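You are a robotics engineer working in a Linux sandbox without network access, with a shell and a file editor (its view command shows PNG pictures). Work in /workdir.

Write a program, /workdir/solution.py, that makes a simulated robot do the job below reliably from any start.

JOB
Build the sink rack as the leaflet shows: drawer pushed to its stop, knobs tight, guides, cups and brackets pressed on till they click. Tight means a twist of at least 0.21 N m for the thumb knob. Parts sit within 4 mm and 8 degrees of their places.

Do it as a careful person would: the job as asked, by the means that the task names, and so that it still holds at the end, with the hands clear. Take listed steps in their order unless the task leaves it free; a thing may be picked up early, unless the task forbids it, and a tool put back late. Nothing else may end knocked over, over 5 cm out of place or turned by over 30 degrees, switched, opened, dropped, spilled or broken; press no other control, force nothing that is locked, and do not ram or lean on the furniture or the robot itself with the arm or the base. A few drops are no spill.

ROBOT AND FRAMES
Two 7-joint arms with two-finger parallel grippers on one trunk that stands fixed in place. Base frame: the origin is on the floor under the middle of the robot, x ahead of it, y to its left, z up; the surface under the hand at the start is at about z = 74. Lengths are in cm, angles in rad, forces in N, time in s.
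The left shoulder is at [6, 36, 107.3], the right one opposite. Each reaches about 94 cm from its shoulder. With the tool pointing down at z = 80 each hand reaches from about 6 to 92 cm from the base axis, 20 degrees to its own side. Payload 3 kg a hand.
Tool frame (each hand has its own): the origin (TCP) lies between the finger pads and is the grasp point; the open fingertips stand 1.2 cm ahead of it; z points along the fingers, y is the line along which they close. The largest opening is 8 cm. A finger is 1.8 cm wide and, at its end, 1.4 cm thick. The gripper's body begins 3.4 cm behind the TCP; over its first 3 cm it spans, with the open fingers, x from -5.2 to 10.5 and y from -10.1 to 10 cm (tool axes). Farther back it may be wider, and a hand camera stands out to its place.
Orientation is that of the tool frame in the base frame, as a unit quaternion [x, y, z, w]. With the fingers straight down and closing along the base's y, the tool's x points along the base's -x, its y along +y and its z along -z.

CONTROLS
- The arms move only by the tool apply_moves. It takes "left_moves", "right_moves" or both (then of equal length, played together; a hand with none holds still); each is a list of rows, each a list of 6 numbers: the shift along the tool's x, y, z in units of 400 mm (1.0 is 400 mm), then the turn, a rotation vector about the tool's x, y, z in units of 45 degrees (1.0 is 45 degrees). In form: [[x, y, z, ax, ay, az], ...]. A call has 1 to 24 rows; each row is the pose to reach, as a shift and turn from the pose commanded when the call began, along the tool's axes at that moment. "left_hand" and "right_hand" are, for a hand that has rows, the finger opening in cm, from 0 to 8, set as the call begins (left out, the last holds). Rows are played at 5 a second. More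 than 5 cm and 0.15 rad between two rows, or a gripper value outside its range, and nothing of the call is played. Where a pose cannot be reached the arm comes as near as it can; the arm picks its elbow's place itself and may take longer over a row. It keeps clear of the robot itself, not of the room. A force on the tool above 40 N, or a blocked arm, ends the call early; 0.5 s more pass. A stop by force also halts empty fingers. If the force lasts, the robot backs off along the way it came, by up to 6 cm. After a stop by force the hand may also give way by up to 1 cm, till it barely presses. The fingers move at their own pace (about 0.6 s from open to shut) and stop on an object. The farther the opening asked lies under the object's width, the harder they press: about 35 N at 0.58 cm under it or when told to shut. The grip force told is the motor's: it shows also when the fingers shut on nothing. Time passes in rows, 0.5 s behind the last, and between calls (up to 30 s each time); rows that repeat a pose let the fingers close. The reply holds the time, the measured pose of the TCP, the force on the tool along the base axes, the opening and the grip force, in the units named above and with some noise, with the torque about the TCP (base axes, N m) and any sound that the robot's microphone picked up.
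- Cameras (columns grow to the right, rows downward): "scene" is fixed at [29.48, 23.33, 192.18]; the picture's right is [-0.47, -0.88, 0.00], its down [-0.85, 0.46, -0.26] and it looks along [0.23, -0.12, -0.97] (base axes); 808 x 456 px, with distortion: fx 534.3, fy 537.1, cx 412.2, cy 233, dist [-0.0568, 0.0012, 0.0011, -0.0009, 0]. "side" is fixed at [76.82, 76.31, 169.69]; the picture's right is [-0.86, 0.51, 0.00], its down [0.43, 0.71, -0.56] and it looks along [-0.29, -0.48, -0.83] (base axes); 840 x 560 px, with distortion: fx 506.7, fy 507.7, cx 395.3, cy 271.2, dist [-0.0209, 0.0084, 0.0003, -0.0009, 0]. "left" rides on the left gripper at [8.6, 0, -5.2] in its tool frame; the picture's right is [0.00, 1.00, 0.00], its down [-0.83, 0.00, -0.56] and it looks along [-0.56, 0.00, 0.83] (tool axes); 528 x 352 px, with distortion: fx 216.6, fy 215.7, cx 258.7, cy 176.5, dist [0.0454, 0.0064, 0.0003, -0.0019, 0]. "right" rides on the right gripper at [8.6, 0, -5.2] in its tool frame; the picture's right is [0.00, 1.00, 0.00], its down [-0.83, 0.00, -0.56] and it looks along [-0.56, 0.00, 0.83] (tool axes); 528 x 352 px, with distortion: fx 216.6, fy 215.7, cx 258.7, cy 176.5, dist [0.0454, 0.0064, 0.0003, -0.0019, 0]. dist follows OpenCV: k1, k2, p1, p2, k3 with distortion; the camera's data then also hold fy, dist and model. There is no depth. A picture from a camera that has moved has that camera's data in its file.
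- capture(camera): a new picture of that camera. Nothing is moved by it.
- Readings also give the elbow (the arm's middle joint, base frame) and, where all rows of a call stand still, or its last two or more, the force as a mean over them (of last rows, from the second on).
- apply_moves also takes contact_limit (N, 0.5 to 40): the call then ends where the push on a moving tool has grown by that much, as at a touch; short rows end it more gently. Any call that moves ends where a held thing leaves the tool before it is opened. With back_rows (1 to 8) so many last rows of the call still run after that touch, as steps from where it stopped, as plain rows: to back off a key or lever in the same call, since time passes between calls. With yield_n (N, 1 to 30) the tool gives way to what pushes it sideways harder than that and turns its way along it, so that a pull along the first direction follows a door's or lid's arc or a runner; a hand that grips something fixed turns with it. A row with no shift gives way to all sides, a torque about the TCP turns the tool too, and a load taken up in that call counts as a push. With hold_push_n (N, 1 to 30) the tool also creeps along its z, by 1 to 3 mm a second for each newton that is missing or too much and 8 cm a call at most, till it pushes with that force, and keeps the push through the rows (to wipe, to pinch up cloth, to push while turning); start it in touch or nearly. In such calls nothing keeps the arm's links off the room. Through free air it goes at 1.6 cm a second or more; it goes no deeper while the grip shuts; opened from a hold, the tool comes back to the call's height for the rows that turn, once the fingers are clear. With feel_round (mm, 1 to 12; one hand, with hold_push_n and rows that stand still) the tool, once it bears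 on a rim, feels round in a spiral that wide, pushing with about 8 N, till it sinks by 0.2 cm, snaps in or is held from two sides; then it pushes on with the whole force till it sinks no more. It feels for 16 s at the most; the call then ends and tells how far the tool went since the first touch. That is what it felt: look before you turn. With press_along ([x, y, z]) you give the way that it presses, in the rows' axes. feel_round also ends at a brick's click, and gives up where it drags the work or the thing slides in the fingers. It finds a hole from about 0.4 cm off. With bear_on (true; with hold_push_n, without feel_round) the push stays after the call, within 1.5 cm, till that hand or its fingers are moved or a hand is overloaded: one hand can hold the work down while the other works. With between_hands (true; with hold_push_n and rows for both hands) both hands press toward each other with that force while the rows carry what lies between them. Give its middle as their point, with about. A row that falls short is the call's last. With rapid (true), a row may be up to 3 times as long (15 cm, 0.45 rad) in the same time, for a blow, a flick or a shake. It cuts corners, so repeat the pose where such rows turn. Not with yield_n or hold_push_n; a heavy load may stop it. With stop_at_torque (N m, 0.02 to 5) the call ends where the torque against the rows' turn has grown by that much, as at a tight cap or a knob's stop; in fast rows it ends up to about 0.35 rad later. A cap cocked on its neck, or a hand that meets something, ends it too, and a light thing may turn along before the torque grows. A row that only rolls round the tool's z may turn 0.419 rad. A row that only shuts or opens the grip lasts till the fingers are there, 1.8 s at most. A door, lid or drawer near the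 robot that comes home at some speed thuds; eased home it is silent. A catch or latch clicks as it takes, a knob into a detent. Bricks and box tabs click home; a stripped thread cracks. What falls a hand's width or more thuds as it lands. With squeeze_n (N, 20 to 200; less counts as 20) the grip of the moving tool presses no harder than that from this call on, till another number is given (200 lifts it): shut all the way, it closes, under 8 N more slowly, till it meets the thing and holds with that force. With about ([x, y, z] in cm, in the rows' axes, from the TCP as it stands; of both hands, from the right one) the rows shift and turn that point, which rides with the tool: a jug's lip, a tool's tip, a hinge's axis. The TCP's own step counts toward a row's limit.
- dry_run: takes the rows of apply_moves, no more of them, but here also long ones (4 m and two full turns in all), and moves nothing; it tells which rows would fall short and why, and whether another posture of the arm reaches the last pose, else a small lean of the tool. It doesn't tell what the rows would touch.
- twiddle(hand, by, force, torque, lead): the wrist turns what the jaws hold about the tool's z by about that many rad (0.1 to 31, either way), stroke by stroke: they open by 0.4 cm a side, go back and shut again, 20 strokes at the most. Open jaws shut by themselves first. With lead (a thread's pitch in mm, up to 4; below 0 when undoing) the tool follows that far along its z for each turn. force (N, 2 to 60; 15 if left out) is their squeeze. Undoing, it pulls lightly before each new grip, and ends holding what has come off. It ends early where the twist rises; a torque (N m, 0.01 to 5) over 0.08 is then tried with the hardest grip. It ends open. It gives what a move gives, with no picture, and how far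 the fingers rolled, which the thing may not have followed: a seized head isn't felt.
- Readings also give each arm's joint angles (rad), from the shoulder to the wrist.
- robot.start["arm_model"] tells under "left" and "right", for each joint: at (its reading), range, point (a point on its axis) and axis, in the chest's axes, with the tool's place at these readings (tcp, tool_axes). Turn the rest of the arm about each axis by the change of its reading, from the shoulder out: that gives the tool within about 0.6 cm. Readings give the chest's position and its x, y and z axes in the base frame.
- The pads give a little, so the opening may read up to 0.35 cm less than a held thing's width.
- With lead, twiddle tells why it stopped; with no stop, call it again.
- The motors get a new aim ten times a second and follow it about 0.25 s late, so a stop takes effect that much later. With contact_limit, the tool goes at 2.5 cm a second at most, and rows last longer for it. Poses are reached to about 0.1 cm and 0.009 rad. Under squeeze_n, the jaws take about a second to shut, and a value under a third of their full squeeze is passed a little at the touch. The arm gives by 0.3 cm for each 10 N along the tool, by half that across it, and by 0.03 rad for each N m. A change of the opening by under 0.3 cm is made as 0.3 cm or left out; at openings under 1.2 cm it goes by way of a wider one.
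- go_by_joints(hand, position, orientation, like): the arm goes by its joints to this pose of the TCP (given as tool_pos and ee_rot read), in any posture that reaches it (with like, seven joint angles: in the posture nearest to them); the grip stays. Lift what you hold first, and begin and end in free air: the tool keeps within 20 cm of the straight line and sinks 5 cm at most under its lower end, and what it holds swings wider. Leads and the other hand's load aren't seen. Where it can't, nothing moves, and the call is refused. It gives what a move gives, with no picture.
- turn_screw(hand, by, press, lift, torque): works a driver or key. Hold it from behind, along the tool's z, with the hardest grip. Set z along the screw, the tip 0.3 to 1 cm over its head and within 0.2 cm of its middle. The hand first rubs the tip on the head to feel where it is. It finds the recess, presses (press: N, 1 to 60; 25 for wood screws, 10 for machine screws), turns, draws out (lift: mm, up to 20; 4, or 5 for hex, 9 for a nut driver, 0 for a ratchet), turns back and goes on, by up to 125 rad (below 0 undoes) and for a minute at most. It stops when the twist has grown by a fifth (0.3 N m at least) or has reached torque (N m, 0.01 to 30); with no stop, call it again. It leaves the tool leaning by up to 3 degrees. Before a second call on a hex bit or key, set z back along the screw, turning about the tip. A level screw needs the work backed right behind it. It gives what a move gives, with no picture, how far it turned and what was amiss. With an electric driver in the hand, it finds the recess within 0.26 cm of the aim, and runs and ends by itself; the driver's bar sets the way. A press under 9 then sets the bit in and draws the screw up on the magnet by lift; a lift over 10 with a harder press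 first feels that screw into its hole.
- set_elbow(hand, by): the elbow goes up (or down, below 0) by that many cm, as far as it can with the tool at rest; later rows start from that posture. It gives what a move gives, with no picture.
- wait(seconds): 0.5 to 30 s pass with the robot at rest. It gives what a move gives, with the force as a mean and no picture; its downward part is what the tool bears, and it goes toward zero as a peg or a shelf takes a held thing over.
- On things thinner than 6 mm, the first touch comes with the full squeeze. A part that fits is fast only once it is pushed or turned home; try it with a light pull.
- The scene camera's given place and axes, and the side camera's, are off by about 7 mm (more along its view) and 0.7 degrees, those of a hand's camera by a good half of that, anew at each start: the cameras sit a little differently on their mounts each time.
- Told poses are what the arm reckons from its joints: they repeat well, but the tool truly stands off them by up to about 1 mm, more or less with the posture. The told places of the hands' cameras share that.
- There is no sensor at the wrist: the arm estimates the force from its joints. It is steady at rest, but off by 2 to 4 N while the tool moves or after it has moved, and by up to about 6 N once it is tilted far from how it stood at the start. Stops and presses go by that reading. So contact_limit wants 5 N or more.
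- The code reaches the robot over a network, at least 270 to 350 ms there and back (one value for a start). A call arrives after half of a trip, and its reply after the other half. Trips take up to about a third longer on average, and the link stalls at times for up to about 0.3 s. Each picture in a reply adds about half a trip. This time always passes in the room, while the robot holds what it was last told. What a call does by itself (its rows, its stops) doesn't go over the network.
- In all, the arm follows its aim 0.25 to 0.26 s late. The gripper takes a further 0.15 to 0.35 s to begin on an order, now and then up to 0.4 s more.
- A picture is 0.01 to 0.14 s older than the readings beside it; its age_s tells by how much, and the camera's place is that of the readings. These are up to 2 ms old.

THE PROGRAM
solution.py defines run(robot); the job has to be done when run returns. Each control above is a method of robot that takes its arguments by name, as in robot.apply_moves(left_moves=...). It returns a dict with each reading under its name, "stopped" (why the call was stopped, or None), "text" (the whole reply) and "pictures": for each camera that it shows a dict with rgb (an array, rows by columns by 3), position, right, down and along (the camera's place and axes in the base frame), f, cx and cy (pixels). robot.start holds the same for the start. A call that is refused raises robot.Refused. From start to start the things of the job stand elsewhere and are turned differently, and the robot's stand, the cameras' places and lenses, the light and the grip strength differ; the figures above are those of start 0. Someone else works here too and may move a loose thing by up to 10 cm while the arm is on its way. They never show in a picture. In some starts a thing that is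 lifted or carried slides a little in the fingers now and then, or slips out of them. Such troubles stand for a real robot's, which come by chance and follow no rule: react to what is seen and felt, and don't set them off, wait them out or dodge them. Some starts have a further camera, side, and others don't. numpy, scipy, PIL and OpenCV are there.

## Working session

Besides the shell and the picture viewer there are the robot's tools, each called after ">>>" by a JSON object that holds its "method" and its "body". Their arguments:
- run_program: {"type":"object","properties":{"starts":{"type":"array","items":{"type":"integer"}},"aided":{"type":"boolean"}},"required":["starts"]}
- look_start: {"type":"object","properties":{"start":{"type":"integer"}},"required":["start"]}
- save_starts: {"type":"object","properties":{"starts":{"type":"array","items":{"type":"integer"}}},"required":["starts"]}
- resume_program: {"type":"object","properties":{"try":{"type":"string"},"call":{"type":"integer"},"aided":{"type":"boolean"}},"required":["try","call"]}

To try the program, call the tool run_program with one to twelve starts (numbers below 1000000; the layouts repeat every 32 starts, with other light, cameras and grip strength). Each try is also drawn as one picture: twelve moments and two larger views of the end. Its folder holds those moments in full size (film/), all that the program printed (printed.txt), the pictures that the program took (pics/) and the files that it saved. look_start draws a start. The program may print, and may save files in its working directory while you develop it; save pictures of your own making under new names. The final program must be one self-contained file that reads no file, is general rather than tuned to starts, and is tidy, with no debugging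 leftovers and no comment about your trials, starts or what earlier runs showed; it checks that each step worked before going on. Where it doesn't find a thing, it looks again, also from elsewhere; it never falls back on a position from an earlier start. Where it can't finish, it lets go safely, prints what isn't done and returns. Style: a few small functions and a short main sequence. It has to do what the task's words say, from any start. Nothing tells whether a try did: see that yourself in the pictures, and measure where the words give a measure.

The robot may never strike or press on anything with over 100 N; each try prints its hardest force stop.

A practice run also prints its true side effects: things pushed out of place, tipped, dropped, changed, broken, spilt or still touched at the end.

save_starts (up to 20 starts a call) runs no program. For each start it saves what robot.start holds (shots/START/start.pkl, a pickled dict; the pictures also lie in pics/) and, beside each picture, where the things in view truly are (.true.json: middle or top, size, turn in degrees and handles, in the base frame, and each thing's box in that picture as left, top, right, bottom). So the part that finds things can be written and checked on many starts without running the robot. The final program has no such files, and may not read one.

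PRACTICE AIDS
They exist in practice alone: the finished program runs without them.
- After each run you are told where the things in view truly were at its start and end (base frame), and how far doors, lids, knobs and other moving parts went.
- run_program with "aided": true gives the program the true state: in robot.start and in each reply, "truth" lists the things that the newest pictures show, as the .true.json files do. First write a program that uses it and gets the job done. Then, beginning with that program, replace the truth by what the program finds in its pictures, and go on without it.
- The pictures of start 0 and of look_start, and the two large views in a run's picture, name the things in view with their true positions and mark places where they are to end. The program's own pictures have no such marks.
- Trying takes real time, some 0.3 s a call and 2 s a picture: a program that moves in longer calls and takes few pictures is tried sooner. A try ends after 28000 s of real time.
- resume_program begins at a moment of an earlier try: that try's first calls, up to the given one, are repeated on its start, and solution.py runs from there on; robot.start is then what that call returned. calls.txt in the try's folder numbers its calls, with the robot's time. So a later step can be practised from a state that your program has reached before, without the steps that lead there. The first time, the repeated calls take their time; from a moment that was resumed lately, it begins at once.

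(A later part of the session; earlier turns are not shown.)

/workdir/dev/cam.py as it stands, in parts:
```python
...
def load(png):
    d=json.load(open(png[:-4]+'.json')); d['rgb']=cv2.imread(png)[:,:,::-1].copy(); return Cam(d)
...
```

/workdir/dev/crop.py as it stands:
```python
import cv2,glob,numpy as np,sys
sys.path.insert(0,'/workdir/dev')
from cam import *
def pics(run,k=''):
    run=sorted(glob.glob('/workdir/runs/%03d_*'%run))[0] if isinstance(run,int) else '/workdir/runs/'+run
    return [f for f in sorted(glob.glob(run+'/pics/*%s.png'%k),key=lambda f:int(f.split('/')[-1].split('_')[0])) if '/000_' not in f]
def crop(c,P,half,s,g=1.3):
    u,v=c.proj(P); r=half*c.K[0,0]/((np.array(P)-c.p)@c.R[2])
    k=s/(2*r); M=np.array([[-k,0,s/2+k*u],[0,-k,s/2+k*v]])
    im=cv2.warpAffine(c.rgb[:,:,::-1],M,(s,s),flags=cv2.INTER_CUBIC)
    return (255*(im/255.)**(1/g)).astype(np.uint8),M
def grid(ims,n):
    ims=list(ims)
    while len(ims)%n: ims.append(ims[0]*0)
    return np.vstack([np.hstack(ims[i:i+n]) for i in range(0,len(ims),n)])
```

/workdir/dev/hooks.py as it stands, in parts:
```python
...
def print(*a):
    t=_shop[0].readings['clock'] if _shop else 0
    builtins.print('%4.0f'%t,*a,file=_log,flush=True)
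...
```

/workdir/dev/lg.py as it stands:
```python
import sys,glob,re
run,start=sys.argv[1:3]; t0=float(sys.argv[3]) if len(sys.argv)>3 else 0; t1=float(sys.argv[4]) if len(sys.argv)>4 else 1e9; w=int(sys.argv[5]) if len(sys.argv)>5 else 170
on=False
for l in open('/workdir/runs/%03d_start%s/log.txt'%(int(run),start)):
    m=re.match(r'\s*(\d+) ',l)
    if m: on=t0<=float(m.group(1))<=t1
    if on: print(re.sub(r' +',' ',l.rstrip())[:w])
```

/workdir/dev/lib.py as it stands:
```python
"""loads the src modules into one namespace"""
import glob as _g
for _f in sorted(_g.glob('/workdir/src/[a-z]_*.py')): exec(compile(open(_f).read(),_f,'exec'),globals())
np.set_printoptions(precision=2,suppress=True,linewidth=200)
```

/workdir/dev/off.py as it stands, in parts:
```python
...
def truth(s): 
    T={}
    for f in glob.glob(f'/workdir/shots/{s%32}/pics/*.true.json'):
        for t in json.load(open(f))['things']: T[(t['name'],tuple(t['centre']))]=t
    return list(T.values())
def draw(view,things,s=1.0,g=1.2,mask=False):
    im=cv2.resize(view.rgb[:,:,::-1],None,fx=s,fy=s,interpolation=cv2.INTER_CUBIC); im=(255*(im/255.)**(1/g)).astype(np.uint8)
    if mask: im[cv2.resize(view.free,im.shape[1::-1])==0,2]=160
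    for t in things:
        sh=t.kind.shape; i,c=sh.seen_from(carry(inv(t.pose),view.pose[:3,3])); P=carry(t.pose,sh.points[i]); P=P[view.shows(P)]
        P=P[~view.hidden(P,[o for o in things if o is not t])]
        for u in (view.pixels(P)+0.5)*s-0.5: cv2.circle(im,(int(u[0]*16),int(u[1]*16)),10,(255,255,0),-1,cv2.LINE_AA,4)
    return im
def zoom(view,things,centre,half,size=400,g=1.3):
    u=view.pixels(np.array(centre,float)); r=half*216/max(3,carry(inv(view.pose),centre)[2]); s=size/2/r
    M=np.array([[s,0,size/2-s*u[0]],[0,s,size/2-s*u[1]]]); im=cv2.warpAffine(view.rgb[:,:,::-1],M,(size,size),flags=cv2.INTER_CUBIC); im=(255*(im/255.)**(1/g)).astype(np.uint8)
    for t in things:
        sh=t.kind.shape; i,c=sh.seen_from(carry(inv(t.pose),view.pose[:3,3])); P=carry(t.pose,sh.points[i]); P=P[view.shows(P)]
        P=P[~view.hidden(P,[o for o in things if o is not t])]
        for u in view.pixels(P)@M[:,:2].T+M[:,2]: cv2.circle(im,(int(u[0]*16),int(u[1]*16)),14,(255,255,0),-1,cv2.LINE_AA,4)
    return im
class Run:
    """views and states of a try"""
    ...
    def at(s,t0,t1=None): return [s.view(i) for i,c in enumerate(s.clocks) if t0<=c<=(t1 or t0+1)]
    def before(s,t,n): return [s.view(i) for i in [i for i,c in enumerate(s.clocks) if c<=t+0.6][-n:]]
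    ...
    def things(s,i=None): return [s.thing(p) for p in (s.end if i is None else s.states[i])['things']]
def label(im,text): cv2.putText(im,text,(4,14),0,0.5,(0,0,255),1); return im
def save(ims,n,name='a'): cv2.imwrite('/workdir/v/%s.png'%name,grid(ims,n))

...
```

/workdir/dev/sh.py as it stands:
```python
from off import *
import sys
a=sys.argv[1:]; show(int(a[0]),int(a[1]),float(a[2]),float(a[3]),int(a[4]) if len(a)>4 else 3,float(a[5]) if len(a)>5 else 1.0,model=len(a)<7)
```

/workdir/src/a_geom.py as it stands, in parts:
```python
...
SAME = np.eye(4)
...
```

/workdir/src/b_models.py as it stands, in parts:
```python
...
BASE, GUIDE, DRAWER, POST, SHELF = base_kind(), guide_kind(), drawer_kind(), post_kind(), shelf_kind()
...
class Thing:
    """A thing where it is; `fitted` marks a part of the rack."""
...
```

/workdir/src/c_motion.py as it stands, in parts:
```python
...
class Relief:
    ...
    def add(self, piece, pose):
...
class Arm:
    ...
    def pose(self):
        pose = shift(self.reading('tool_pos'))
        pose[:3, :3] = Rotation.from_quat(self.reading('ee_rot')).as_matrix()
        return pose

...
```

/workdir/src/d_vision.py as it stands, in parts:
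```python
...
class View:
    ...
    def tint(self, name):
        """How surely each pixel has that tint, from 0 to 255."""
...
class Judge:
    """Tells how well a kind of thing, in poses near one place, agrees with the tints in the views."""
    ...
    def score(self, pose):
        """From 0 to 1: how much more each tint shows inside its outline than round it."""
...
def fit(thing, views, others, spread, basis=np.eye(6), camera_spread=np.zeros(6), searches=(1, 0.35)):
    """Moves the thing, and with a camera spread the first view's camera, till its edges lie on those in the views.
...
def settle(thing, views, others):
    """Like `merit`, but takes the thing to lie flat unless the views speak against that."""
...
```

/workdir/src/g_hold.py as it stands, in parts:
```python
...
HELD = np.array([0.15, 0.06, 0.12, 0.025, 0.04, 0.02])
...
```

```bash
cd /workdir/dev; python lg.py 15 3 250 2000 200 | grep -vE "meeting|options|front|inspect|  rack|clasp|  held" | cut -c1-190 | head -150
```

```text
 304 CHECKPOINT 0 114
 310 pick guide [ 55.4 -43.9 74.5] right [ 0.8 -1.1 1. ] 0.7 6.7 0.0 [ 0. -0. -1.]
 324 held right 1 1.9 [0.53 0.58] [-0.06 -0. 0.04 0.08 0.35 0.22]
 340 held right 2 1.9 [0.43 0.41] [-0.02 -0.01 -0. 0. 0.22 0.34]
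 351 held left 2 0.95 [0.5 0.49] [ 0.06 -0.01 -0.01 -0.26 -0.35 -0.07]
 366 held left 2 0.95 [0.41 0.56] [ 0.07 -0.01 0.06 0.54 0.2 0.01] [ 0.54 -0. -0.1 0.65 -3.01 0.28] SLID
 378 held right 2 0.92 [0.28 0.17] [-0.04 -0.03 0.05 -0.13 0.85 -0.32]
 391 held right 1 0.92 [0.36 0.32] [-0.02 -0.01 0.09 -0.15 0.2 0.01]
 391 rack 0.55 [ 0.02 0.09 0.02 -0.05 -0.02 0.24]
 394 rack 0.42 [ 0.01 -0.02 -0.02 -0.14 0.02 -0.09]
 399 touch [0.67 0.4 ] [0.3 0.3 0.8] ose now lies on the row's line, as far along as the tool got
 399 height [0.02 0.06 0.52]
 417 press 10 {'feel_round': 4} the right tool went since the first touch: [-0.06, -0.01, -0.2]
 417 height [0.01 0.09 0.27]
 420 press 28 {}
 420 height [0.01 0.12 0.26]
 429 rack 0.36 [0.02 0.02 0.01 0.11 0.06 0.09]
 429 check guide 0.97 0 [ 0.18 -0.03 0.1 -1.92 -1.69 0.67]
 431 CHECKPOINT 1 177
 445 pick guide [ 41.2 -43.4 74.4] right [-1.1 0. 1. ] 0.7 11.1 1.1 [-0.05 0.02 -1. ]
 460 held right 1 1.93 [0.65 0.66] [-0.09 -0.01 0.02 0.78 -1.01 -0.24]
 474 held right 2 1.93 [0.54 0.55] [-0.02 0. -0.06 1.53 -0.48 -0.33]
 485 held left 2 0.92 [0.64 0.64] [-0.04 0. 0.09 0.39 -0.56 0.28]
 513 held left 2 0.92 [0.56 0.35] [-0.01 0. 0.01 0.75 -0.63 -0.03]
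 524 held right 2 0.9 [0.51 0.38] [-0. -0.03 -0.13 -0.04 -2.67 -0.31]
 536 held right 1 0.9 [0.68 0.59] [-0.02 -0.02 0.01 -0.01 -0.25 -0.06]
 536 rack 0.55 [-0.09 -0.11 0.15 0.11 0.05 0.04]
 539 rack 0.52 [-0.01 0. 0.01 0.13 0.03 -0.01]
 544 touch [0.35 0.05] [-2.3 -0.3 0.6] ose now lies on the row's line, as far along as the tool got
 544 height [ 0.1 -0.02 0.19]
 544 height [ 0.1 -0.02 0.19]
 548 SOUND heard: snap
 548 press 28 {} heard: snap
 548 height [ 0.06 -0.04 -0.02]
 564 rack 0.35 [ 0.1 -0. -0.14 -0.13 0.01 0.09]
 564 check guide 0.75 1 [ 0.03 -0.07 -0.03 -1.07 -0.52 -0.2 ]
 567 CHECKPOINT 2 244
 573 pick drawer [ 62.7 -19.1 77.3] right [0. 6.4 5.1] 1.0 0.0 0.0 [-0. -0. -1.]
 587 held right 1 0.28 [0.3 0.2] [ 0. 0.01 0.01 0.25 -0.48 -0.34]
 590 held right 1 0.28 [0.29 0.22] [ 0.01 0.01 -0.04 0.02 -0.73 -0.21]
 590 rack 0.37 [ 0.03 0.1 0.01 0.01 -0. 0.02]
 594 rack 0.4 [ 0.02 -0. 0.02 0. -0. 0.03]
 600 height [ 0.12 0. -0.04]
 600 height [ 0.12 0. -0.04]
 603 press 4 {}
 603 height [ 0.04 -0.05 -0.03]
 613 rack 0.49 [ 0.03 0.08 -0.04 -0.02 0.02 0.29]
 613 check drawer 0.84 1 [-0.12 -0.05 -0.05 -0.19 -0.02 0.15]
 616 CHECKPOINT 3 273
 624 pick post [52.1 35. 81.4] left [ 0. 0. 11.9] 0.7 0.0 0.0 [ 0. -0. -1.]
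 640 held left 1 1.54 [0.73 0.53] [-0.01 -0.01 0.02 -0.44 1.51 -0.05]
 649 held left 1 1.54 [0.54 0.39] [-0.01 -0.01 0.03 -0.43 0.55 -0. ]
 649 rack 0.33 [-0.05 0.02 -0.04 -0.01 -0.02 -0.16]
 652 rack 0.32 [-0.01 0. -0.04 -0.01 -0.01 -0.08]
 659 height [ 0.08 -0.06 0.17]
 659 height [ 0.08 -0.06 0.17]
 662 press 12 {}
 662 height [ 0.07 -0.06 0.16]
 671 rack 0.28 [ 0.01 0.01 0.01 -0.02 0.01 0.03]
 671 check post 0.92 1 [ 0.13 0. 0.09 -0.21 -0.54 0.21]
 673 CHECKPOINT 4 302
 681 pick post [51.8 41.4 81.4] left [ 0. 0. 11.9] 0.7 0.0 0.0 [-0. -0. -1.]
 699 held left 1 1.54 [0.52 0.17] [-0.03 0. -0.03 0.1 0.96 -0.08]
 704 held left 1 1.54 [0.68 0.53] [-0.04 -0.01 -0.02 0.08 1.17 0.03]
 704 held left 1 1.54 [0.73 0.52] [-0.04 -0.01 -0.02 0.07 1.57 0.02]
 706 rack 0.49 [ 0.05 -0.11 -0.01 -0. 0.01 -0.38]
 708 rack 0.44 [-0.02 0.04 -0.04 0. 0.04 0.07]
 715 height [-0.02 -0.05 0.18]
 715 height [-0.02 -0.05 0.18]
 718 press 12 {}
 718 height [ 0.06 -0.08 0.18]
 726 rack 0.36 [-0.02 -0. -0.01 0. -0.01 0.38]
 726 check post 0.96 1 [ 0.01 0.18 0.14 0.67 -0.23 -0.24]
 728 CHECKPOINT 5 332
 738 pick post [51.5 47.8 81.4] left [ 0. 0. 11.9] 0.7 0.0 0.0 [ 0. -0. -1.]
 751 held left 1 1.57 [0.6 0.41] [-0.03 -0. 0.02 0.13 0.23 -0.04]
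 755 held left 1 1.57 [0.46 0.14] [-0.01 -0.01 -0.01 0.18 -0.15 0. ]
 755 rack 0.47 [-0.04 0.09 0.01 0.01 -0.03 -0.02]
 758 rack 0.49 [ 0.01 0.02 0.04 0.01 -0.03 -0.02]
 765 touch [0.33 0.14] [ 2.5 -1.1 2. ] ose now lies on the row's line, as far along as the tool got
 765 height [-0.01 0.01 0.18]
 765 height [-0.01 0.01 0.18]
 769 press 12 {}
 769 height [ 0.05 -0.02 0.15]
 777 rack 0.48 [ 0. 0.02 -0.01 0.02 0.02 -0. ]
 777 check post 1.03 1 [ 0. -0.09 0.13 -0.27 -0.01 0.1 ]
 779 CHECKPOINT 6 360
 786 pick post [52.5 28.7 81.4] left [ 0. 0. 11.9] 0.7 0.0 0.0 [-0. -0. -1.]
 799 held left 1 1.54 [0.41 0.22] [ 0.01 0. 0.03 0.08 -0.22 0. ]
 804 held left 1 1.54 [0.36 0.25] [ 0. -0.01 0.04 -0.11 -0.16 -0. ]
 804 rack 0.44 [-0.03 -0.07 0.02 -0. 0.02 -0.04]
 807 rack 0.45 [-0. -0.01 0.01 0.01 0.01 0.03]
 814 touch [0.37 0.28] [ 1.2 -1.8 1.5] ose now lies on the row's line, as far along as the tool got
 814 height [0.03 0.01 0.22]
 814 height [0.03 0.01 0.22]
 817 press 12 {}
 817 height [ 0.08 -0.05 0.21]
 825 rack 0.36 [-0.01 -0. 0. 0. 0.01 0.01]
 825 check post 0.96 1 [-0.08 0.03 0.17 0.27 0.32 -0.14]
 827 CHECKPOINT 7 388
 835 pick shelf [63.9 38.8 75.5] left [ 0. -7.1 2.3] 0.9 0.2 0.1 [ 0. 0. -1.]
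 849 held left 1 0.39 [0.36 0.25] [ 0.12 0.03 -0.19 -1.13 -0.95 -0.29]
 861 held left 3 0.39 [0.25 0.21] [ 0.05 0.04 -0.18 0.43 -0.1 -0.36]
 866 rack 0.37 [ 0.15 0.02 -0.03 0.02 -0.01 0.09]
 869 rack 0.38 [-0. 0. -0.03 0.02 -0.01 0.06]
 875 height [ 0.05 0.03 -0. ]
 875 height [ 0.05 0.03 -0. ]
 878 press 8 {}
 878 height [ 0.08 -0.04 -0.02]
 886 rack 0.53 [-0.12 0.03 -0. -0. -0.01 -0.24]
 886 check shelf 1.09 1 [ 0.12 0.04 -0.14 -0.07 0.14 0.05]
 888 CHECKPOINT 8 421
 907 pick knob [35.9 35.1 75.3] right [0.4 0. 1. ] 0.7 4.8 0.6 [ 0.08 0.21 -0.97]
 920 held right 1 1.51 [0.56 0.56] [-0.01 -0.01 -0.01 0.02 -0.67 -0.11]
 944 held right 2 1.51 [0.08 0.09] [-0.05 -0.01 0.04 -0.04 -0.59 -0.3 ]
 956 held left 2 2.63 [0.39 0.39] [ 0.07 -0. 0.09 0.53 0.03 -0. ]
 963 held left 1 2.63 [0.59 0.55] [-0.06 -0.01 0.08 0.32 -0.06 -0. ]
 963 rack 0.42 [-0.02 0.01 -0.02 -0.06 -0.02 -0.1 ]
 966 rack 0.4 [ 0.02 0.02 -0.01 -0.05 -0.06 0. ]
 971 touch [1.82 0.21] [1.1 0.4 2.9] ose now lies on the row's line, as far along as the tool got
 971 height [ 0.09 -0.1 1.67]
 974 press 6 {}
 974 height [ 0.1 -0.11 1.66]
 985 knob 0.39 [0.14 0.01 1.12] 111.95
1002 STOP 471 the jaws are shut, and hold nothing
1002 twiddle fingers rolled: 0.0 | strokes: 0 | stopped: the jaws are shut, and hold nothing [-0.19 0.4 0.04]
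1002 knob 0.24 [0.13 0.05 1.04] 92.62
1016 rack 0.29 [ 0.05 -0.18 0.03 -0.01 0.04 0.34]
1016 check knob 0.29 1 [ 0.26 -0.02 1.05 -6.93 -1.59 -0.14]
1019 CHECKPOINT 9 481
1027 pick knob [55. 55.7 75.1] left [0.2 0. 3.1] 0.7 8.0 0.8 [-0.27 0.14 -0.95]
1040 held left 1 2.66 [0.6 0.52] [-0.01 -0.01 0.05 0.01 -0.81 -0.04]
1056 held left 2 2.66 [0.55 0.57] [-0.01 0.02 0.03 -0.02 -1.28 -0.38]
1068 held right 2 1.51 [0.49 0.4 ] [-0.12 -0. 0.07 -0.22 -0.28 0.04]
1085 held right 2 1.51 [0.54 0.54] [ 0.09 -0.02 -0.07 0.43 0.46 0.04]
1097 held left 2 2.69 [0.59 0.58] [ 0. -0.01 -0.07 -0.03 0.75 0.02]
1106 held left 1 2.69 [0.67 0.7 ] [-0.07 -0.01 0.04 0.05 -0.7 -0. ]
1106 rack 0.26 [ 0.3 0.01 0. 0.03 -0.03 -0.11]
1109 rack 0.22 [-0.01 0.02 0.01 0.04 -0.07 0.04]
1113 touch [1.74 0.28] [ 1.7 -0.2 2.4] ose now lies on the row's line, as far along as the tool got
1113 height [ 0.09 -0.05 1.59]
1117 press 6 {}
1117 height [ 0.07 -0.07 1.58]
1119 SOUND heard: thud
1130 knob 0.13 [0.15 0.11 1.89] 112.04
1146 STOP 545 the jaws are shut, and hold nothing
1146 twiddle fingers rolled: 0.0 | strokes: 0 | stopped: the jaws are shut, and hold nothing [-0.03 -0.11 0.05]
1146 knob 0.17 [0.18 0.08 1.31] 93.43
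1160 rack 0.31 [-0.34 -0.07 0.03 0.01 -0.07 -0.12]
1160 check knob 0.11 1 [-0.15 0.08 1.34 2.25 -5.6 0.28]
```

```bash
cd /workdir/dev; python lg.py 15 3 1161 2000 200 | grep -vE "meeting|options|front|inspect|  rack|clasp|  held" | cut -c1-170 | head -70;  python lg.py 15 8 880 2000 200 | grep -vE "meeting|options|front|  rack|clasp|  held" | cut -c1-170 | head -30; python sh.py 15 3 390 430 3 0.9
```

```text
1162 CHECKPOINT 10 554
1169 pick knob [44.9 8.9 75.4] right [0.4 0. 3.1] 0.4 11.3 4.1 [-0. -0. -1.]
1191 held right 1 2.66 [0.43 0.46] [-0.06 -0.02 0.04 0.08 1.21 0.33]
1213 held right 2 2.66 [0.56 0.53] [-0.05 -0.03 0.04 0.1 1.51 0.35]
1225 held left 2 1.51 [0.52 0.42] [ 0.08 0. 0.06 -0.01 -0.52 0. ]
1239 held left 2 1.51 [0.16 0.13] [ 0.01 -0. 0.01 -0.06 -0.21 0.01]
1251 held right 2 2.69 [0.41 0.42] [ 0.1 0.02 0.05 -0.34 0.92 0.01]
1264 held right 1 2.69 [0.56 0.51] [-0.07 -0.02 0.04 0.16 -0.51 -0.02]
1264 rack 0.32 [ 0.04 0.16 -0.06 -0.05 -0.02 0.19]
1267 rack 0.28 [-0.02 0.02 -0.02 -0.05 0.01 -0.08]
1272 touch [1.3 0.2] [ 0.4 -0.7 0.8] ose now lies on the row's line, as far along as the tool got
1272 height [ 0.06 -0.02 1.15]
1275 press 6 {}
1275 height [0.05 0.01 1.13]
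1294 knob 0.79 [-0.1 0.09 1.09] 112.1
1311 STOP 625 the jaws are shut, and hold nothing
1311 twiddle fingers rolled: 0.0 | strokes: 0 | stopped: the jaws are shut, and hold nothing [0.14 0.1 0.07]
1311 knob 1.02 [-0.09 0.1 1.1 ] 92.47
1325 rack 0.36 [ 0.04 -0.01 -0.02 -0.09 0.12 0.04]
1325 check knob 0.55 1 [-0.07 -0.02 1.03 0.5 0.52 -0.89]
1327 CHECKPOINT 11 635
1342 pick knob [43.7 35.3 75.6] left [0. 0. 3.5] 0.7 inf 0.0 [0.14 0.99 0.02]
1342 11 there is no way to take the knob
1349 pick knob [43.7 35.3 75.6] left [0.9 0. 0.9] 0.4 10.2 5.6 [-0.03 -0.24 -0.97]
1363 held left 1 1.46 [0.46 0.46] [-0.03 0. -0.06 -0.09 -0.68 -0.18]
1375 held left 2 1.46 [0.27 0.28] [-0. -0.02 -0.06 0.12 0.62 0.11]
1387 held right 2 2.66 [0.46 0.51] [-0.07 -0.02 -0.08 0.76 0.8 0.02]
1400 held right 1 2.66 [0.61 0.68] [-0.09 -0.01 0.06 0.28 -0.18 0. ]
1400 rack 0.39 [-0.14 -0.18 0.06 -0.02 -0.03 -0.11]
1404 rack 0.31 [-0.02 -0.01 0.03 -0.04 -0.05 -0.04]
1408 touch [1.3 0.24] [ 0. -2.2 1.6] ose now lies on the row's line, as far along as the tool got
1408 height [ 0.03 -0.01 1.15]
1412 press 6 {}
1412 height [0.05 0.01 1.15]
1424 knob 0.93 [-0.07 0.09 1.09] 111.8
1441 STOP 688 the jaws are shut, and hold nothing
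1441 twiddle fingers rolled: 0.0 | strokes: 0 | stopped: the jaws are shut, and hold nothing [0.12 0. 0.13]
1441 knob 1.11 [-0.07 0.12 1.06] 92.53
1460 rack 0.28 [-0.33 0.04 -0.02 0.02 -0.02 0.06]
1460 check knob 0.91 1 [-0.08 0.28 1. -0.75 1.29 0.22]
1462 CHECKPOINT 12 700
1470 pick bracket [ 73.7 -48.2 74.7] right [-0.9 0. 0.8] 0.7 9.2 0.4 [ 0.23 0.15 -0.96]
1484 held right 1 1.06 [0. 0.] [-0.05 -0.01 0.02 0.51 -0.01 0.07]
1498 held right 2 1.06 [0.5 0.52] [ 0.05 0.02 -0.05 0.24 1.12 -0.02]
1510 held left 2 1.15 [0.61 0.61] [-0.02 -0.01 -0.02 0.08 0.82 0.04]
1527 held left 2 1.15 [0.46 0.48] [ 0.06 -0.01 -0.02 -0.34 0.68 0.08]
1539 held right 2 1.06 [0.55 0.55] [ 0.01 -0.04 -0.08 0.39 0.37 0.09]
1552 held right 1 1.06 [0.63 0.61] [-0.07 0.01 0.05 -0.03 0.15 -0.31]
1552 rack 0.3 [-0.4 -0.13 0. -0.07 -0.01 0.17]
1556 rack 0.26 [ 0.01 -0. -0.02 -0.09 -0.02 -0.07]
1561 touch [0.56 0.35] [ 0.5 -0.7 2.4] ose now lies on the row's line, as far along as the tool got
1561 height [0.07 0.05 0.4 ]
1561 height [0.07 0.05 0.4 ]
1564 press 28 {}
1564 height [0.17 0.27 0.26]
1574 rack 0.24 [ 0.03 -0.02 0. 0.04 0.03 0.28]
1574 check bracket 1.12 1 [ 0.18 0.06 0.16 -1.57 -10.26 -0.15]
1576 CHECKPOINT 13 762
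1585 pick bracket [ 51.2 -12.7 75.1] left [0. 0. 1.] 0.7 inf 0.0 [-0.76 -0.65 0.03]
1585 13 there is no way to take the bracket
1596 pick bracket [ 51.2 -12.7 75.1] left [0. 0. 1.] 0.7 inf 0.0 [-0.76 -0.65 -0. ]
1596 13 there is no way to take the bracket
1608 pick bracket [ 51.2 -12.7 75.1] left [0. 0. 1.] 0.7 inf 0.0 [-0.76 -0.65 0.03]
1608 13 there is no way to take the bracket
1619 pick bracket [ 51.3 -12.7 75.1] left [0. 0. 1.] 0.7 inf 0.0 [-0.76 -0.65 -0. ]
1619 13 there is no way to take the bracket
1622 CHECKPOINT 14 779
1641 pick cup [ 48.4 -21.4 77.8] left [0. 0. 0.6] 0.7 1.4 0.0 [-0. -0. -1.]
1654 held left 1 1.06 [0.58 0.58] [ 0.05 -0.02 0.06 -0.98 -0.66 0.06]
1659 held left 1 1.06 [0.56 0.57] [ 0.05 -0.01 0.04 -0.34 -0.06 -0.12]
 884 held left 1 2.69 [0.57 0.6 ] [-0.07 -0.02 0.09 1.09 -0.25 -0.01]
 884 rack 0.4 [-0.06 0.02 -0.11 -0.03 -0.26 -0.21]
 887 rack 0.39 [ 0.04 0.02 -0.05 -0.08 -0.19 0. ]
 892 touch [1.78 0.08] [ 1.6 -2.1 0.1] ose now lies on the row's line, as far along as the tool got
 892 height [-0.01 -0.05 1.63]
 895 press 6 {}
 895 height [-0.03 -0.01 1.6 ]
 906 knob 0.36 [-0.06 -0.13 1.11] 111.59
 922 STOP 438 the jaws are shut, and hold nothing
 922 twiddle fingers rolled: 0.0 | strokes: 0 | stopped: the jaws are shut, and hold nothing [0.03 0.18 0.12]
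 922 knob 0.32 [-0.06 -0.14 1.13] 92.68
 938 rack 0.27 [ 0.05 -0.05 0.09 -0.01 0.09 -0.22]
 938 check knob 0.31 2 [ 0.04 -0.14 1.17 4.16 -6.69 1.15]
 940 CHECKPOINT 9 448
 956 inspect knob [47.8 34.3 75.5] 2 1.2 [0.2 1.8]
 956 pick knob [48. 34.5 75.5] left [0. 0. 3.5] 0.7 inf 0.0 [ 0.68 -0.72 0.15]
 956 9 there is no way to take the knob
 974 inspect knob [48. 34.5 75.5] 2 0.89 [0.1 2.8]
 974 pick knob [47.9 34.4 75.5] left [0. 0. 3.5] 0.7 inf 0.0 [ 0.67 -0.72 0.19]
 974 9 there is no way to take the knob
 980 inspect knob [47.9 34.4 75.5] 2 0.91 [0.1 3.1]
 980 pick knob [48. 34.4 75.5] left [0. 0. 3.5] 0.7 inf 0.0 [ 0.69 -0.71 0.16]
 980 9 there is no way to take the knob
 987 inspect knob [48. 34.4 75.5] 2 0.9 [0. 2.9]
 987 pick knob [48. 34.4 75.5] left [0. 0. 3.5] 0.7 inf 0.0 [ 0.68 -0.71 0.18]
 987 9 there is no way to take the knob
 989 CHECKPOINT 10 469
 989 cpu 94
```

View /workdir/v/a.png

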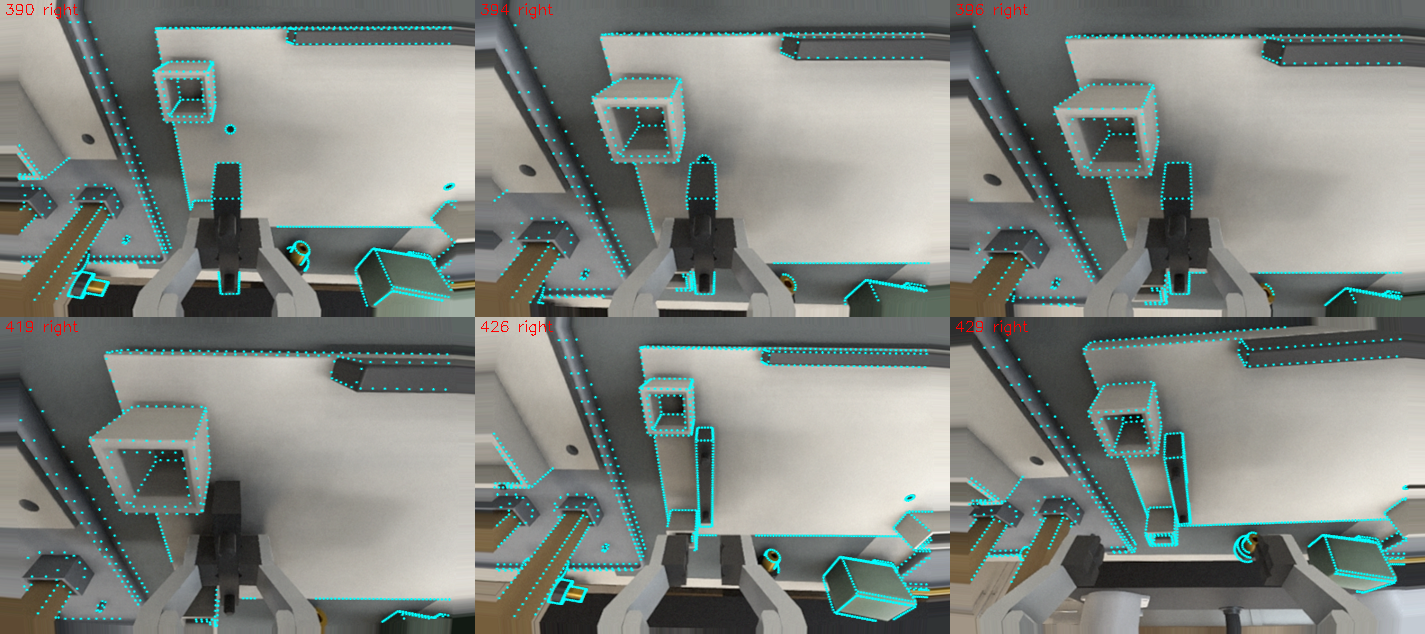

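```bash
cd /workdir/dev; python - <<'E'
from off import *
seen=set()
for s in (0,3,5):
  for t in truth(s):
    if (t['name'],t['tilt']) not in seen: seen.add((t['name'],t['tilt'])); print(t['name'],t['size'],t['foot_top_z'],t['tilt'])
for s in (3,8): print([(t[0],t[1][2,3].round(2)) for t in pickle.load(open('/workdir/runs/015_start%d/cp_9.pkl'%s,'rb'))['things'] if t[2]], [(t[0],t[1][2,3].round(2)) for t in pickle.load(open('/workdir/runs/015_start%d/cp_0.pkl'%s,'rb'))['things'][:8]])
E
python lg.py 15 3 1659 1700 200 | grep -vE "meeting|options|front|inspect"; python lg.py 15 5 290 2000 150 | grep -vE "meeting|options|front|inspect" | head -24; python lg.py 15 11 290 2000 150 | grep -E "pick|clasp|touch|STOP" | head -8
```

```text
rack base [25.2, 16.2, 3.8] [74.0, 77.8] 0
rack drawer [16.5, 14.6, 6.0] [74.4, 80.4] 0
rack post [1.6, 1.6, 14.1] [74.4, 88.5] 0
rack shelf [25.0, 14.6, 3.2] [74.4, 77.6] 0
rag rod [15.4, 1.5, 1.5] [74.8, 76.6] 9
drawer guide [1.0, 7.6, 2.8] [74.0, 75.0] 90
thumb knob [2.8, 2.8, 3.8] [73.7, 77.1] 90
thumb knob [2.8, 2.8, 3.8] [74.4, 77.3] 92
thumb knob [2.8, 2.8, 3.8] [74.0, 77.6] 103
brush cup [5.6, 5.4, 7.0] [73.2, 79.7] 81
rail bracket [1.8, 4.3, 3.4] [74.1, 76.3] 90
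rag rod [15.4, 1.5, 1.5] [73.7, 75.8] 124
thumb knob [2.8, 2.8, 3.8] [73.4, 77.1] 75
rag rod [15.4, 1.5, 1.5] [74.1, 76.9] 35
drawer guide [1.0, 7.6, 2.8] [74.4, 77.2] 0
[('BASE', np.float64(74.02)), ('GUIDE', np.float64(75.32)), ('GUIDE', np.float64(75.19)), ('DRAWER', np.float64(75.18)), ('POST', np.float64(75.32)), ('POST', np.float64(75.37)), ('POST', np.float64(75.34)), ('POST', np.float64(75.38)), ('SHELF', np.float64(87.48)), ('KNOB', np.float64(88.86))] [('BASE', np.float64(74.05)), ('DRAWER', np.float64(74.31)), ('POST', np.float64(74.38)), ('POST', np.float64(74.4)), ('POST', np.float64(74.38)), ('POST', np.float64(74.37)), ('SHELF', np.float64(73.88)), ('LEAFLET', np.float64(74.0))]
[('BASE', np.float64(74.08)), ('GUIDE', np.float64(75.2)), ('GUIDE', np.float64(75.25)), ('DRAWER', np.float64(75.24)), ('POST', np.float64(75.35)), ('POST', np.float64(75.46)), ('POST', np.float64(75.34)), ('POST', np.float64(75.41)), ('SHELF', np.float64(87.52)), ('KNOB', np.float64(89.09))] [('BASE', np.float64(74.04)), ('DRAWER', np.float64(74.28)), ('POST', np.float64(74.39)), ('POST', np.float64(74.39)), ('POST', np.float64(74.4)), ('POST', np.float64(74.38)), ('SHELF', np.float64(74.43)), ('LEAFLET', np.float64(74.0))]
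1659 held left 1 1.06 [0.56 0.57] [ 0.05 -0.01 0.04 -0.34 -0.06 -0.12]
1659 rack 0.37 [ 0.05 -0.13 0.03 0. 0.06 -0.39]
1662 rack 0.34 [ 0.02 0.02 -0. -0.03 0.07 -0.1 ]
1668 touch [0.53 0.16] [1.9 0.5 2.1] ose now lies on the row's line, as far along as the tool got
1668 height [ 0.06 -0.01 0.38]
1668 height [ 0.06 -0.01 0.38]
1671 SOUND heard: thud
1671 press 28 {} heard: thud
1671 height [ 0.48 -0.13 0.19]
1680 rack 0.37 [ 0.16 0.09 -0. -0.03 0.04 -0.33]
1680 check cup 0.97 1 [-0.03 0.05 0.12 -1.27 -4.63 0.47]
1683 CHECKPOINT 15 810
1693 pick cup [42.7 -3.9 76.4] left [0. 0. 0.6] 0.7 inf 0.0 [-0.02 0.99 -0.16]
1693 15 there is no way to take the cup
1700 pick cup [42.7 -3.9 76.4] left [0. 0. 0.6] 0.7 inf 0.0 [-0.02 0.99 -0.16]
1700 15 there is no way to take the cup
 293 clasp right 1 0.93 29.8 [-1. 0.4 1.4]
 296 held right 1 0.93 [0.53 0.44] [-0.09 -0.01 -0.03 0.59 0.05 -0.27]
 301 held right 1 0.93 [0.6 0.42] [-0.11 -0.01 -0.01 0.74 0.14 -0.25]
 301 rack 0.49 [ 0.07 -0.01 0.02 0.09 0.02 0.49]
 304 rack 0.51 [ 0. 0.02 -0.01 0.12 -0.01 -0.04]
 310 height [-0.01 0.06 0.02]
 310 height [-0.01 0.06 0.02]
 313 SOUND heard: snap
 313 press 28 {} heard: snap
 313 height [-0.03 0.06 -0.1 ]
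 321 rack 0.5 [-0.02 -0.01 -0.03 -0.01 0.07 -0.08]
 321 check guide 0.88 1 [ 0.02 0.03 -0.11 0.4 -0.09 -0.07]
 323 CHECKPOINT 1 130
 331 pick guide [ 51.9 -37.5 74.5] right [-0.9 -1.1 1. ] 0.4 11.9 2.9 [-0. 0. -1.]
 344 clasp right 2 1.92 29.5 [-0.2 -1.2 1.1]
 347 held right 1 1.92 [0.74 0.74] [ 0.03 -0.01 0.05 0.09 0.04 0.26]
 362 held right 2 1.92 [0.11 0.17] [ 0.14 -0.02 -0.08 0.71 -0.69 0.34] [-6.090e+00 5.000e-02 1.110e+00 -2.400e-01 -7.976e+01 -1.000e-01] SLID
 366 1 the guide has slid in the fingers
 376 held right 2 1.92 [0.15 0.16] [-0.07 0.01 -0.01 -0.1 -2.6 -0.59]
 383 clasp left 1 0.0 20.9 [ 0.4 0.9 -0.6]
 388 1 the left hand did not get hold of the guide
 403 held right 2 1.92 [0.07 0.25] [-0.08 0.01 0.02 -0.31 3.25 -0.59] [ -0.95 0.05 -3.48 -0.9 -15.35 -0.05] SLID
 409 clasp left 1 0.0 23.2 [-0.8 -1.8 -1.8]
 415 1 the left hand did not get hold of the guide
 297 pick guide [ 81.1 -37.7 74.5] right [-0.9 -1.1 1. ] 0.7 6.0 0.0 [-0. -0. -1.]
 307 STOP 110 stopped in row 1 (right hand): the force on the tool passed its limit at 40 N (the readings are from after the stop); the commanded pose
 307 clasp right 2 2.04 7.5 [-1.2 2.4 0.3]
 329 clasp left 1 0.0 27.4 [-1.5 -0.9 1.4]
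 358 clasp left 1 0.0 27.5 [-0.8 -1.6 1.3]
 389 clasp left 1 0.0 27.2 [-0.1 -0.4 -1. ]
 413 clasp left 1 0.0 27.1 [-0.3 -0.2 1.8]
```

```bash
cd /workdir/dev; python lg.py 15 11 297 330 190; python - <<'E'
from off import *
ims=[]
for s,t0,t1 in ((5,346,363),(11,300,323)):
    r=Run(15,s)
    for v in r.at(t0,t1):
        st=r.states[v.i]; L=[Thing(GUIDE,d['pose']@d['hold']) for d in st['arms'].values() if d['load']]
        ims.append(label(draw(v,L or r.things(v.i),0.9,1.5),'%d %d %s'%(s,v.clock,v.arm.side)))
save(ims,3)
E
```

```text
 297 inspect guide [ 81.2 -37.7 74.3] 2 0.96 [0.2 3.2]
 297 pick guide [ 81.1 -37.7 74.5] right [-0.9 -1.1 1. ] 0.7 6.0 0.0 [-0. -0. -1.]
 301 front 1.31 [0.1 0.16]
 307 STOP 110 stopped in row 1 (right hand): the force on the tool passed its limit at 40 N (the readings are from after the stop); the commanded pose is now the me
 307 clasp right 2 2.04 7.5 [-1.2 2.4 0.3]
 311 held right 1 2.62 [0.11 0.19] [-0.02 -0.02 -0.01 0.07 -0.26 0.77] [ 2.75 -0.12 2.37 0.5 10.37 0.93] SLID
 311 options right inf 6.0 90
 311 meeting 56 2.2 [67. -7. 91.] [[-0.37, 0.86, -0.36], [0.37, -0.22, -0.9]]
 321 held right 2 2.62 [0.08 0.16] [-0.08 -0.01 -0.09 0.21 -1.36 -0.35] [-1.07 0.04 0.74 -0.09 24.27 -0.39] SLID
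 329 clasp left 1 0.0 27.4 [-1.5 -0.9 1.4]
```

View /workdir/v/a.png

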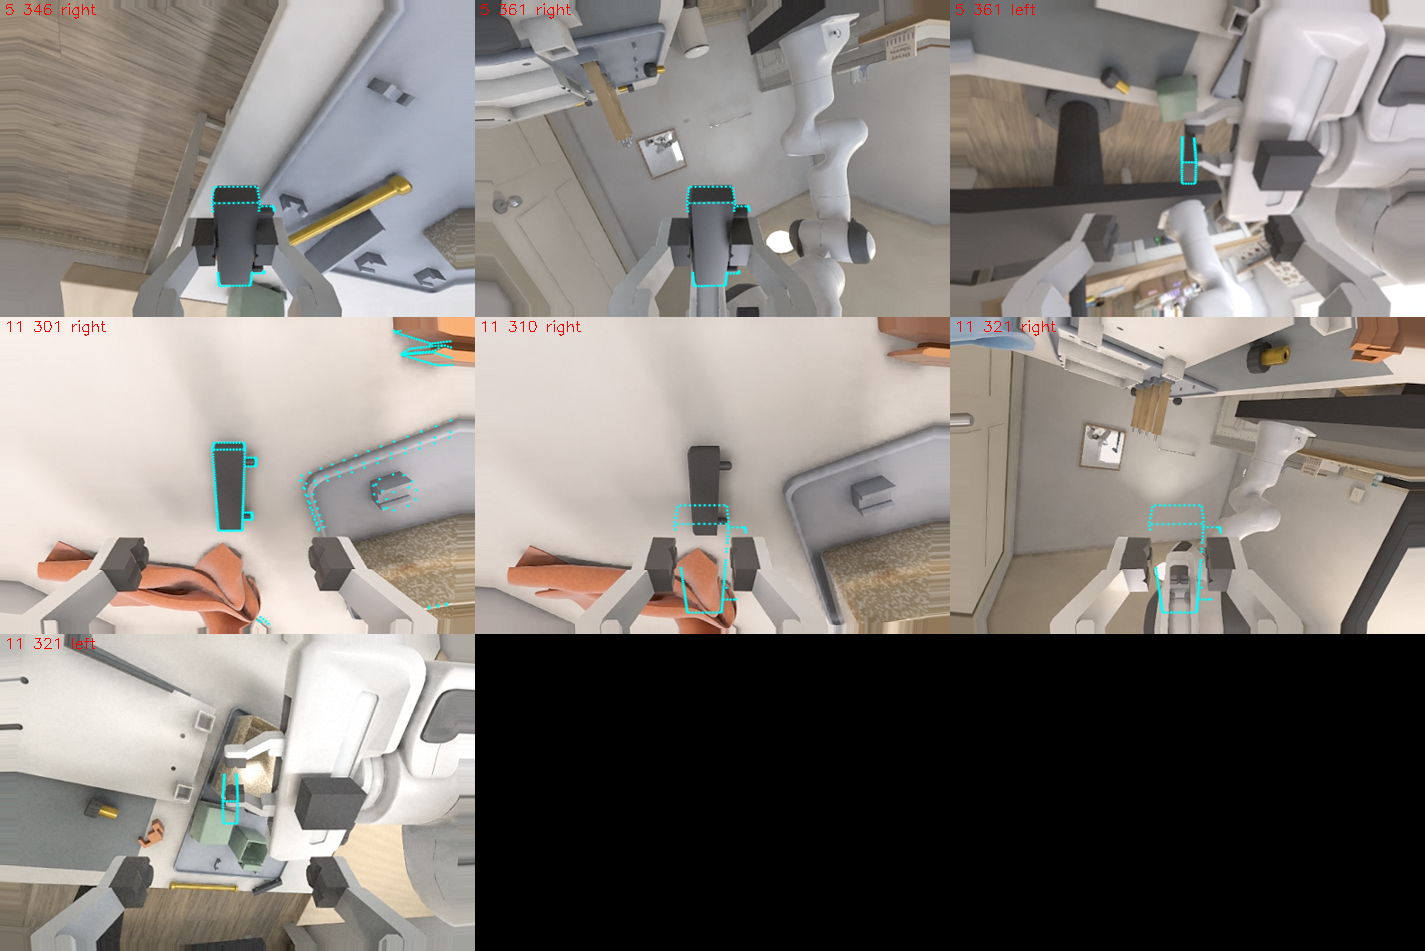

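```bash
cd /workdir/dev; python - <<'E'
from off import *
ims=[]
r=Run(15,5)
V=r.at(360,362)
for v in V:
    st=r.states[v.i]; L=[Thing(GUIDE,d['pose']@d['hold']) for d in st['arms'].values() if d['load']]
    ims+=[zoom(v,[],L[0].middle,6,350,1.8),zoom(v,L,L[0].middle,6,350,1.8)]
    z=v.rgb.copy(); v.rgb=np.dstack([v.tint('dark')]*3)*v.free[:,:,None]; ims+=[zoom(v,L,L[0].middle,6,350,1)]; v.rgb=z
    j=Judge(GUIDE,L[0].middle,[v],[]); t=Thing(GUIDE,L[0].pose); print(v.white,j.score(t.pose),fit(t,[v],[],HELD), Judge(GUIDE,L[0].middle,[v],r.things(v.i)).score(L[0].pose))
    ims.append(cv2.resize(cv2.cvtColor((Judge(GUIDE,L[0].middle,[v],r.things(v.i)).free*255).astype(np.uint8),cv2.COLOR_GRAY2BGR),(350,350)))
save(ims,4)
E
```

```text
[159.29 158.76 160.42] 0.4128307316462775 0.5661612415897915 0.0
[209.01 202.28 207.5 ] 0.1380189464482557 0.336091500596622 0.1380189464482557
```

View /workdir/v/a.png

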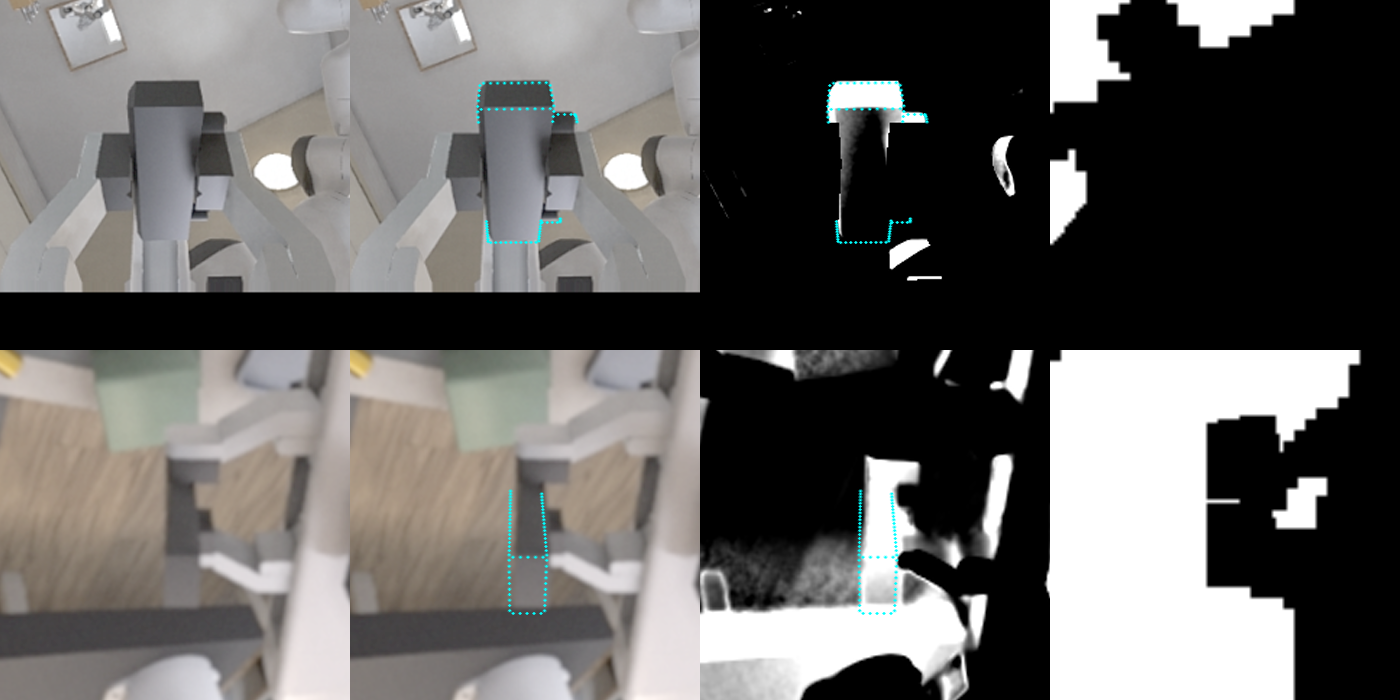

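```bash
cd /workdir/dev; python - <<'E'
from off import *
ims=[]
r=Run(15,3)
V=r.at(304,315); T=r.things(V[-1].i); g=min((t for t in T if t.kind is GUIDE),key=lambda t:np.linalg.norm(t.middle-(55,-44,74.5)))
for v in V: ims.append(zoom(v,[g],g.middle,6,350,1.3))
for tw in [SAME]+GUIDE.twins:
    t=Thing(GUIDE,g.pose@tw); print(settle(t,V[:2],[x for x in T if x is not g]), Judge(GUIDE,t.middle,V[:2],[]).score(t.pose))
def last(s,t,kind,near,half=8):
    r=Run(15,s); V=r.before(t,2); T=r.things(min(V[-1].i+1,len(r.states)-1))
    for v in V[-1:]: ims.append(label(zoom(v,T,near,half,350,1.3),'%d %s'%(s,kind)))
last(3,1342,'knob',(43.7,35.3,75.6)); last(3,1585,'br',(51.2,-12.7,75)); last(3,1693,'cup',(42.7,-3.9,76),14); last(3,1770,'rod',(37.4,-20,75),12)
last(8,956,'knob',(48,34.4,75.5)); last(17,398,'guide',(82.8,-23,75),14); last(17,398,'guide',(75,-31.7,75),14);last(1,426,'guide',(70.9,-23,75),12); last(1,426,'guide',(70,-32.7,75),12)
save(ims,4)
E
python lg.py 15 17 300 2000 150 | grep -E "pick"; python lg.py 15 1 300 2000 150 | grep -E "pick"
```

```text
0.9039867890632948 0.8029987154700199
0.4582230987902287 0.3815175837098715
0.797470126677348 0.856723354607105
0.5391979657894583 0.6354287012999373
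 370 pick guide [ 82.7 -23.1 74.8] left [0. 0. 1.4] 0.7 inf 0.0 [-0.97 -0.07 0.23]
 380 pick guide [ 83.5 -23. 74.4] left [0. 0. 1.4] 0.7 inf 0.0 [ 0.95 0.07 -0.31]
 386 pick guide [ 82.8 -23.2 74.8] left [0. 0. 1.4] 0.7 inf 0.0 [-0.9 -0.06 0.43]
 394 pick guide [ 83.5 -23.1 74.5] left [0. 0. 1.4] 0.7 inf 0.0 [ 0.9 0.07 -0.42]
 398 pick guide [ 71. -23. 74.3] left [0. 0. 1.4] 0.7 inf 0.0 [ 0.92 -0.39 0.09]
 407 pick guide [ 71. -23. 74.3] left [0. 0. 1.4] 0.7 inf 0.0 [ 0.91 -0.39 0.13]
 415 pick guide [ 70.9 -23. 74.3] left [0. 0. 1.4] 0.7 inf 0.0 [ 0.91 -0.39 0.11]
 423 pick guide [ 71. -23.1 74.3] left [0. 0. 1.4] 0.7 inf 0.0 [ 0.91 -0.39 0.12]
```

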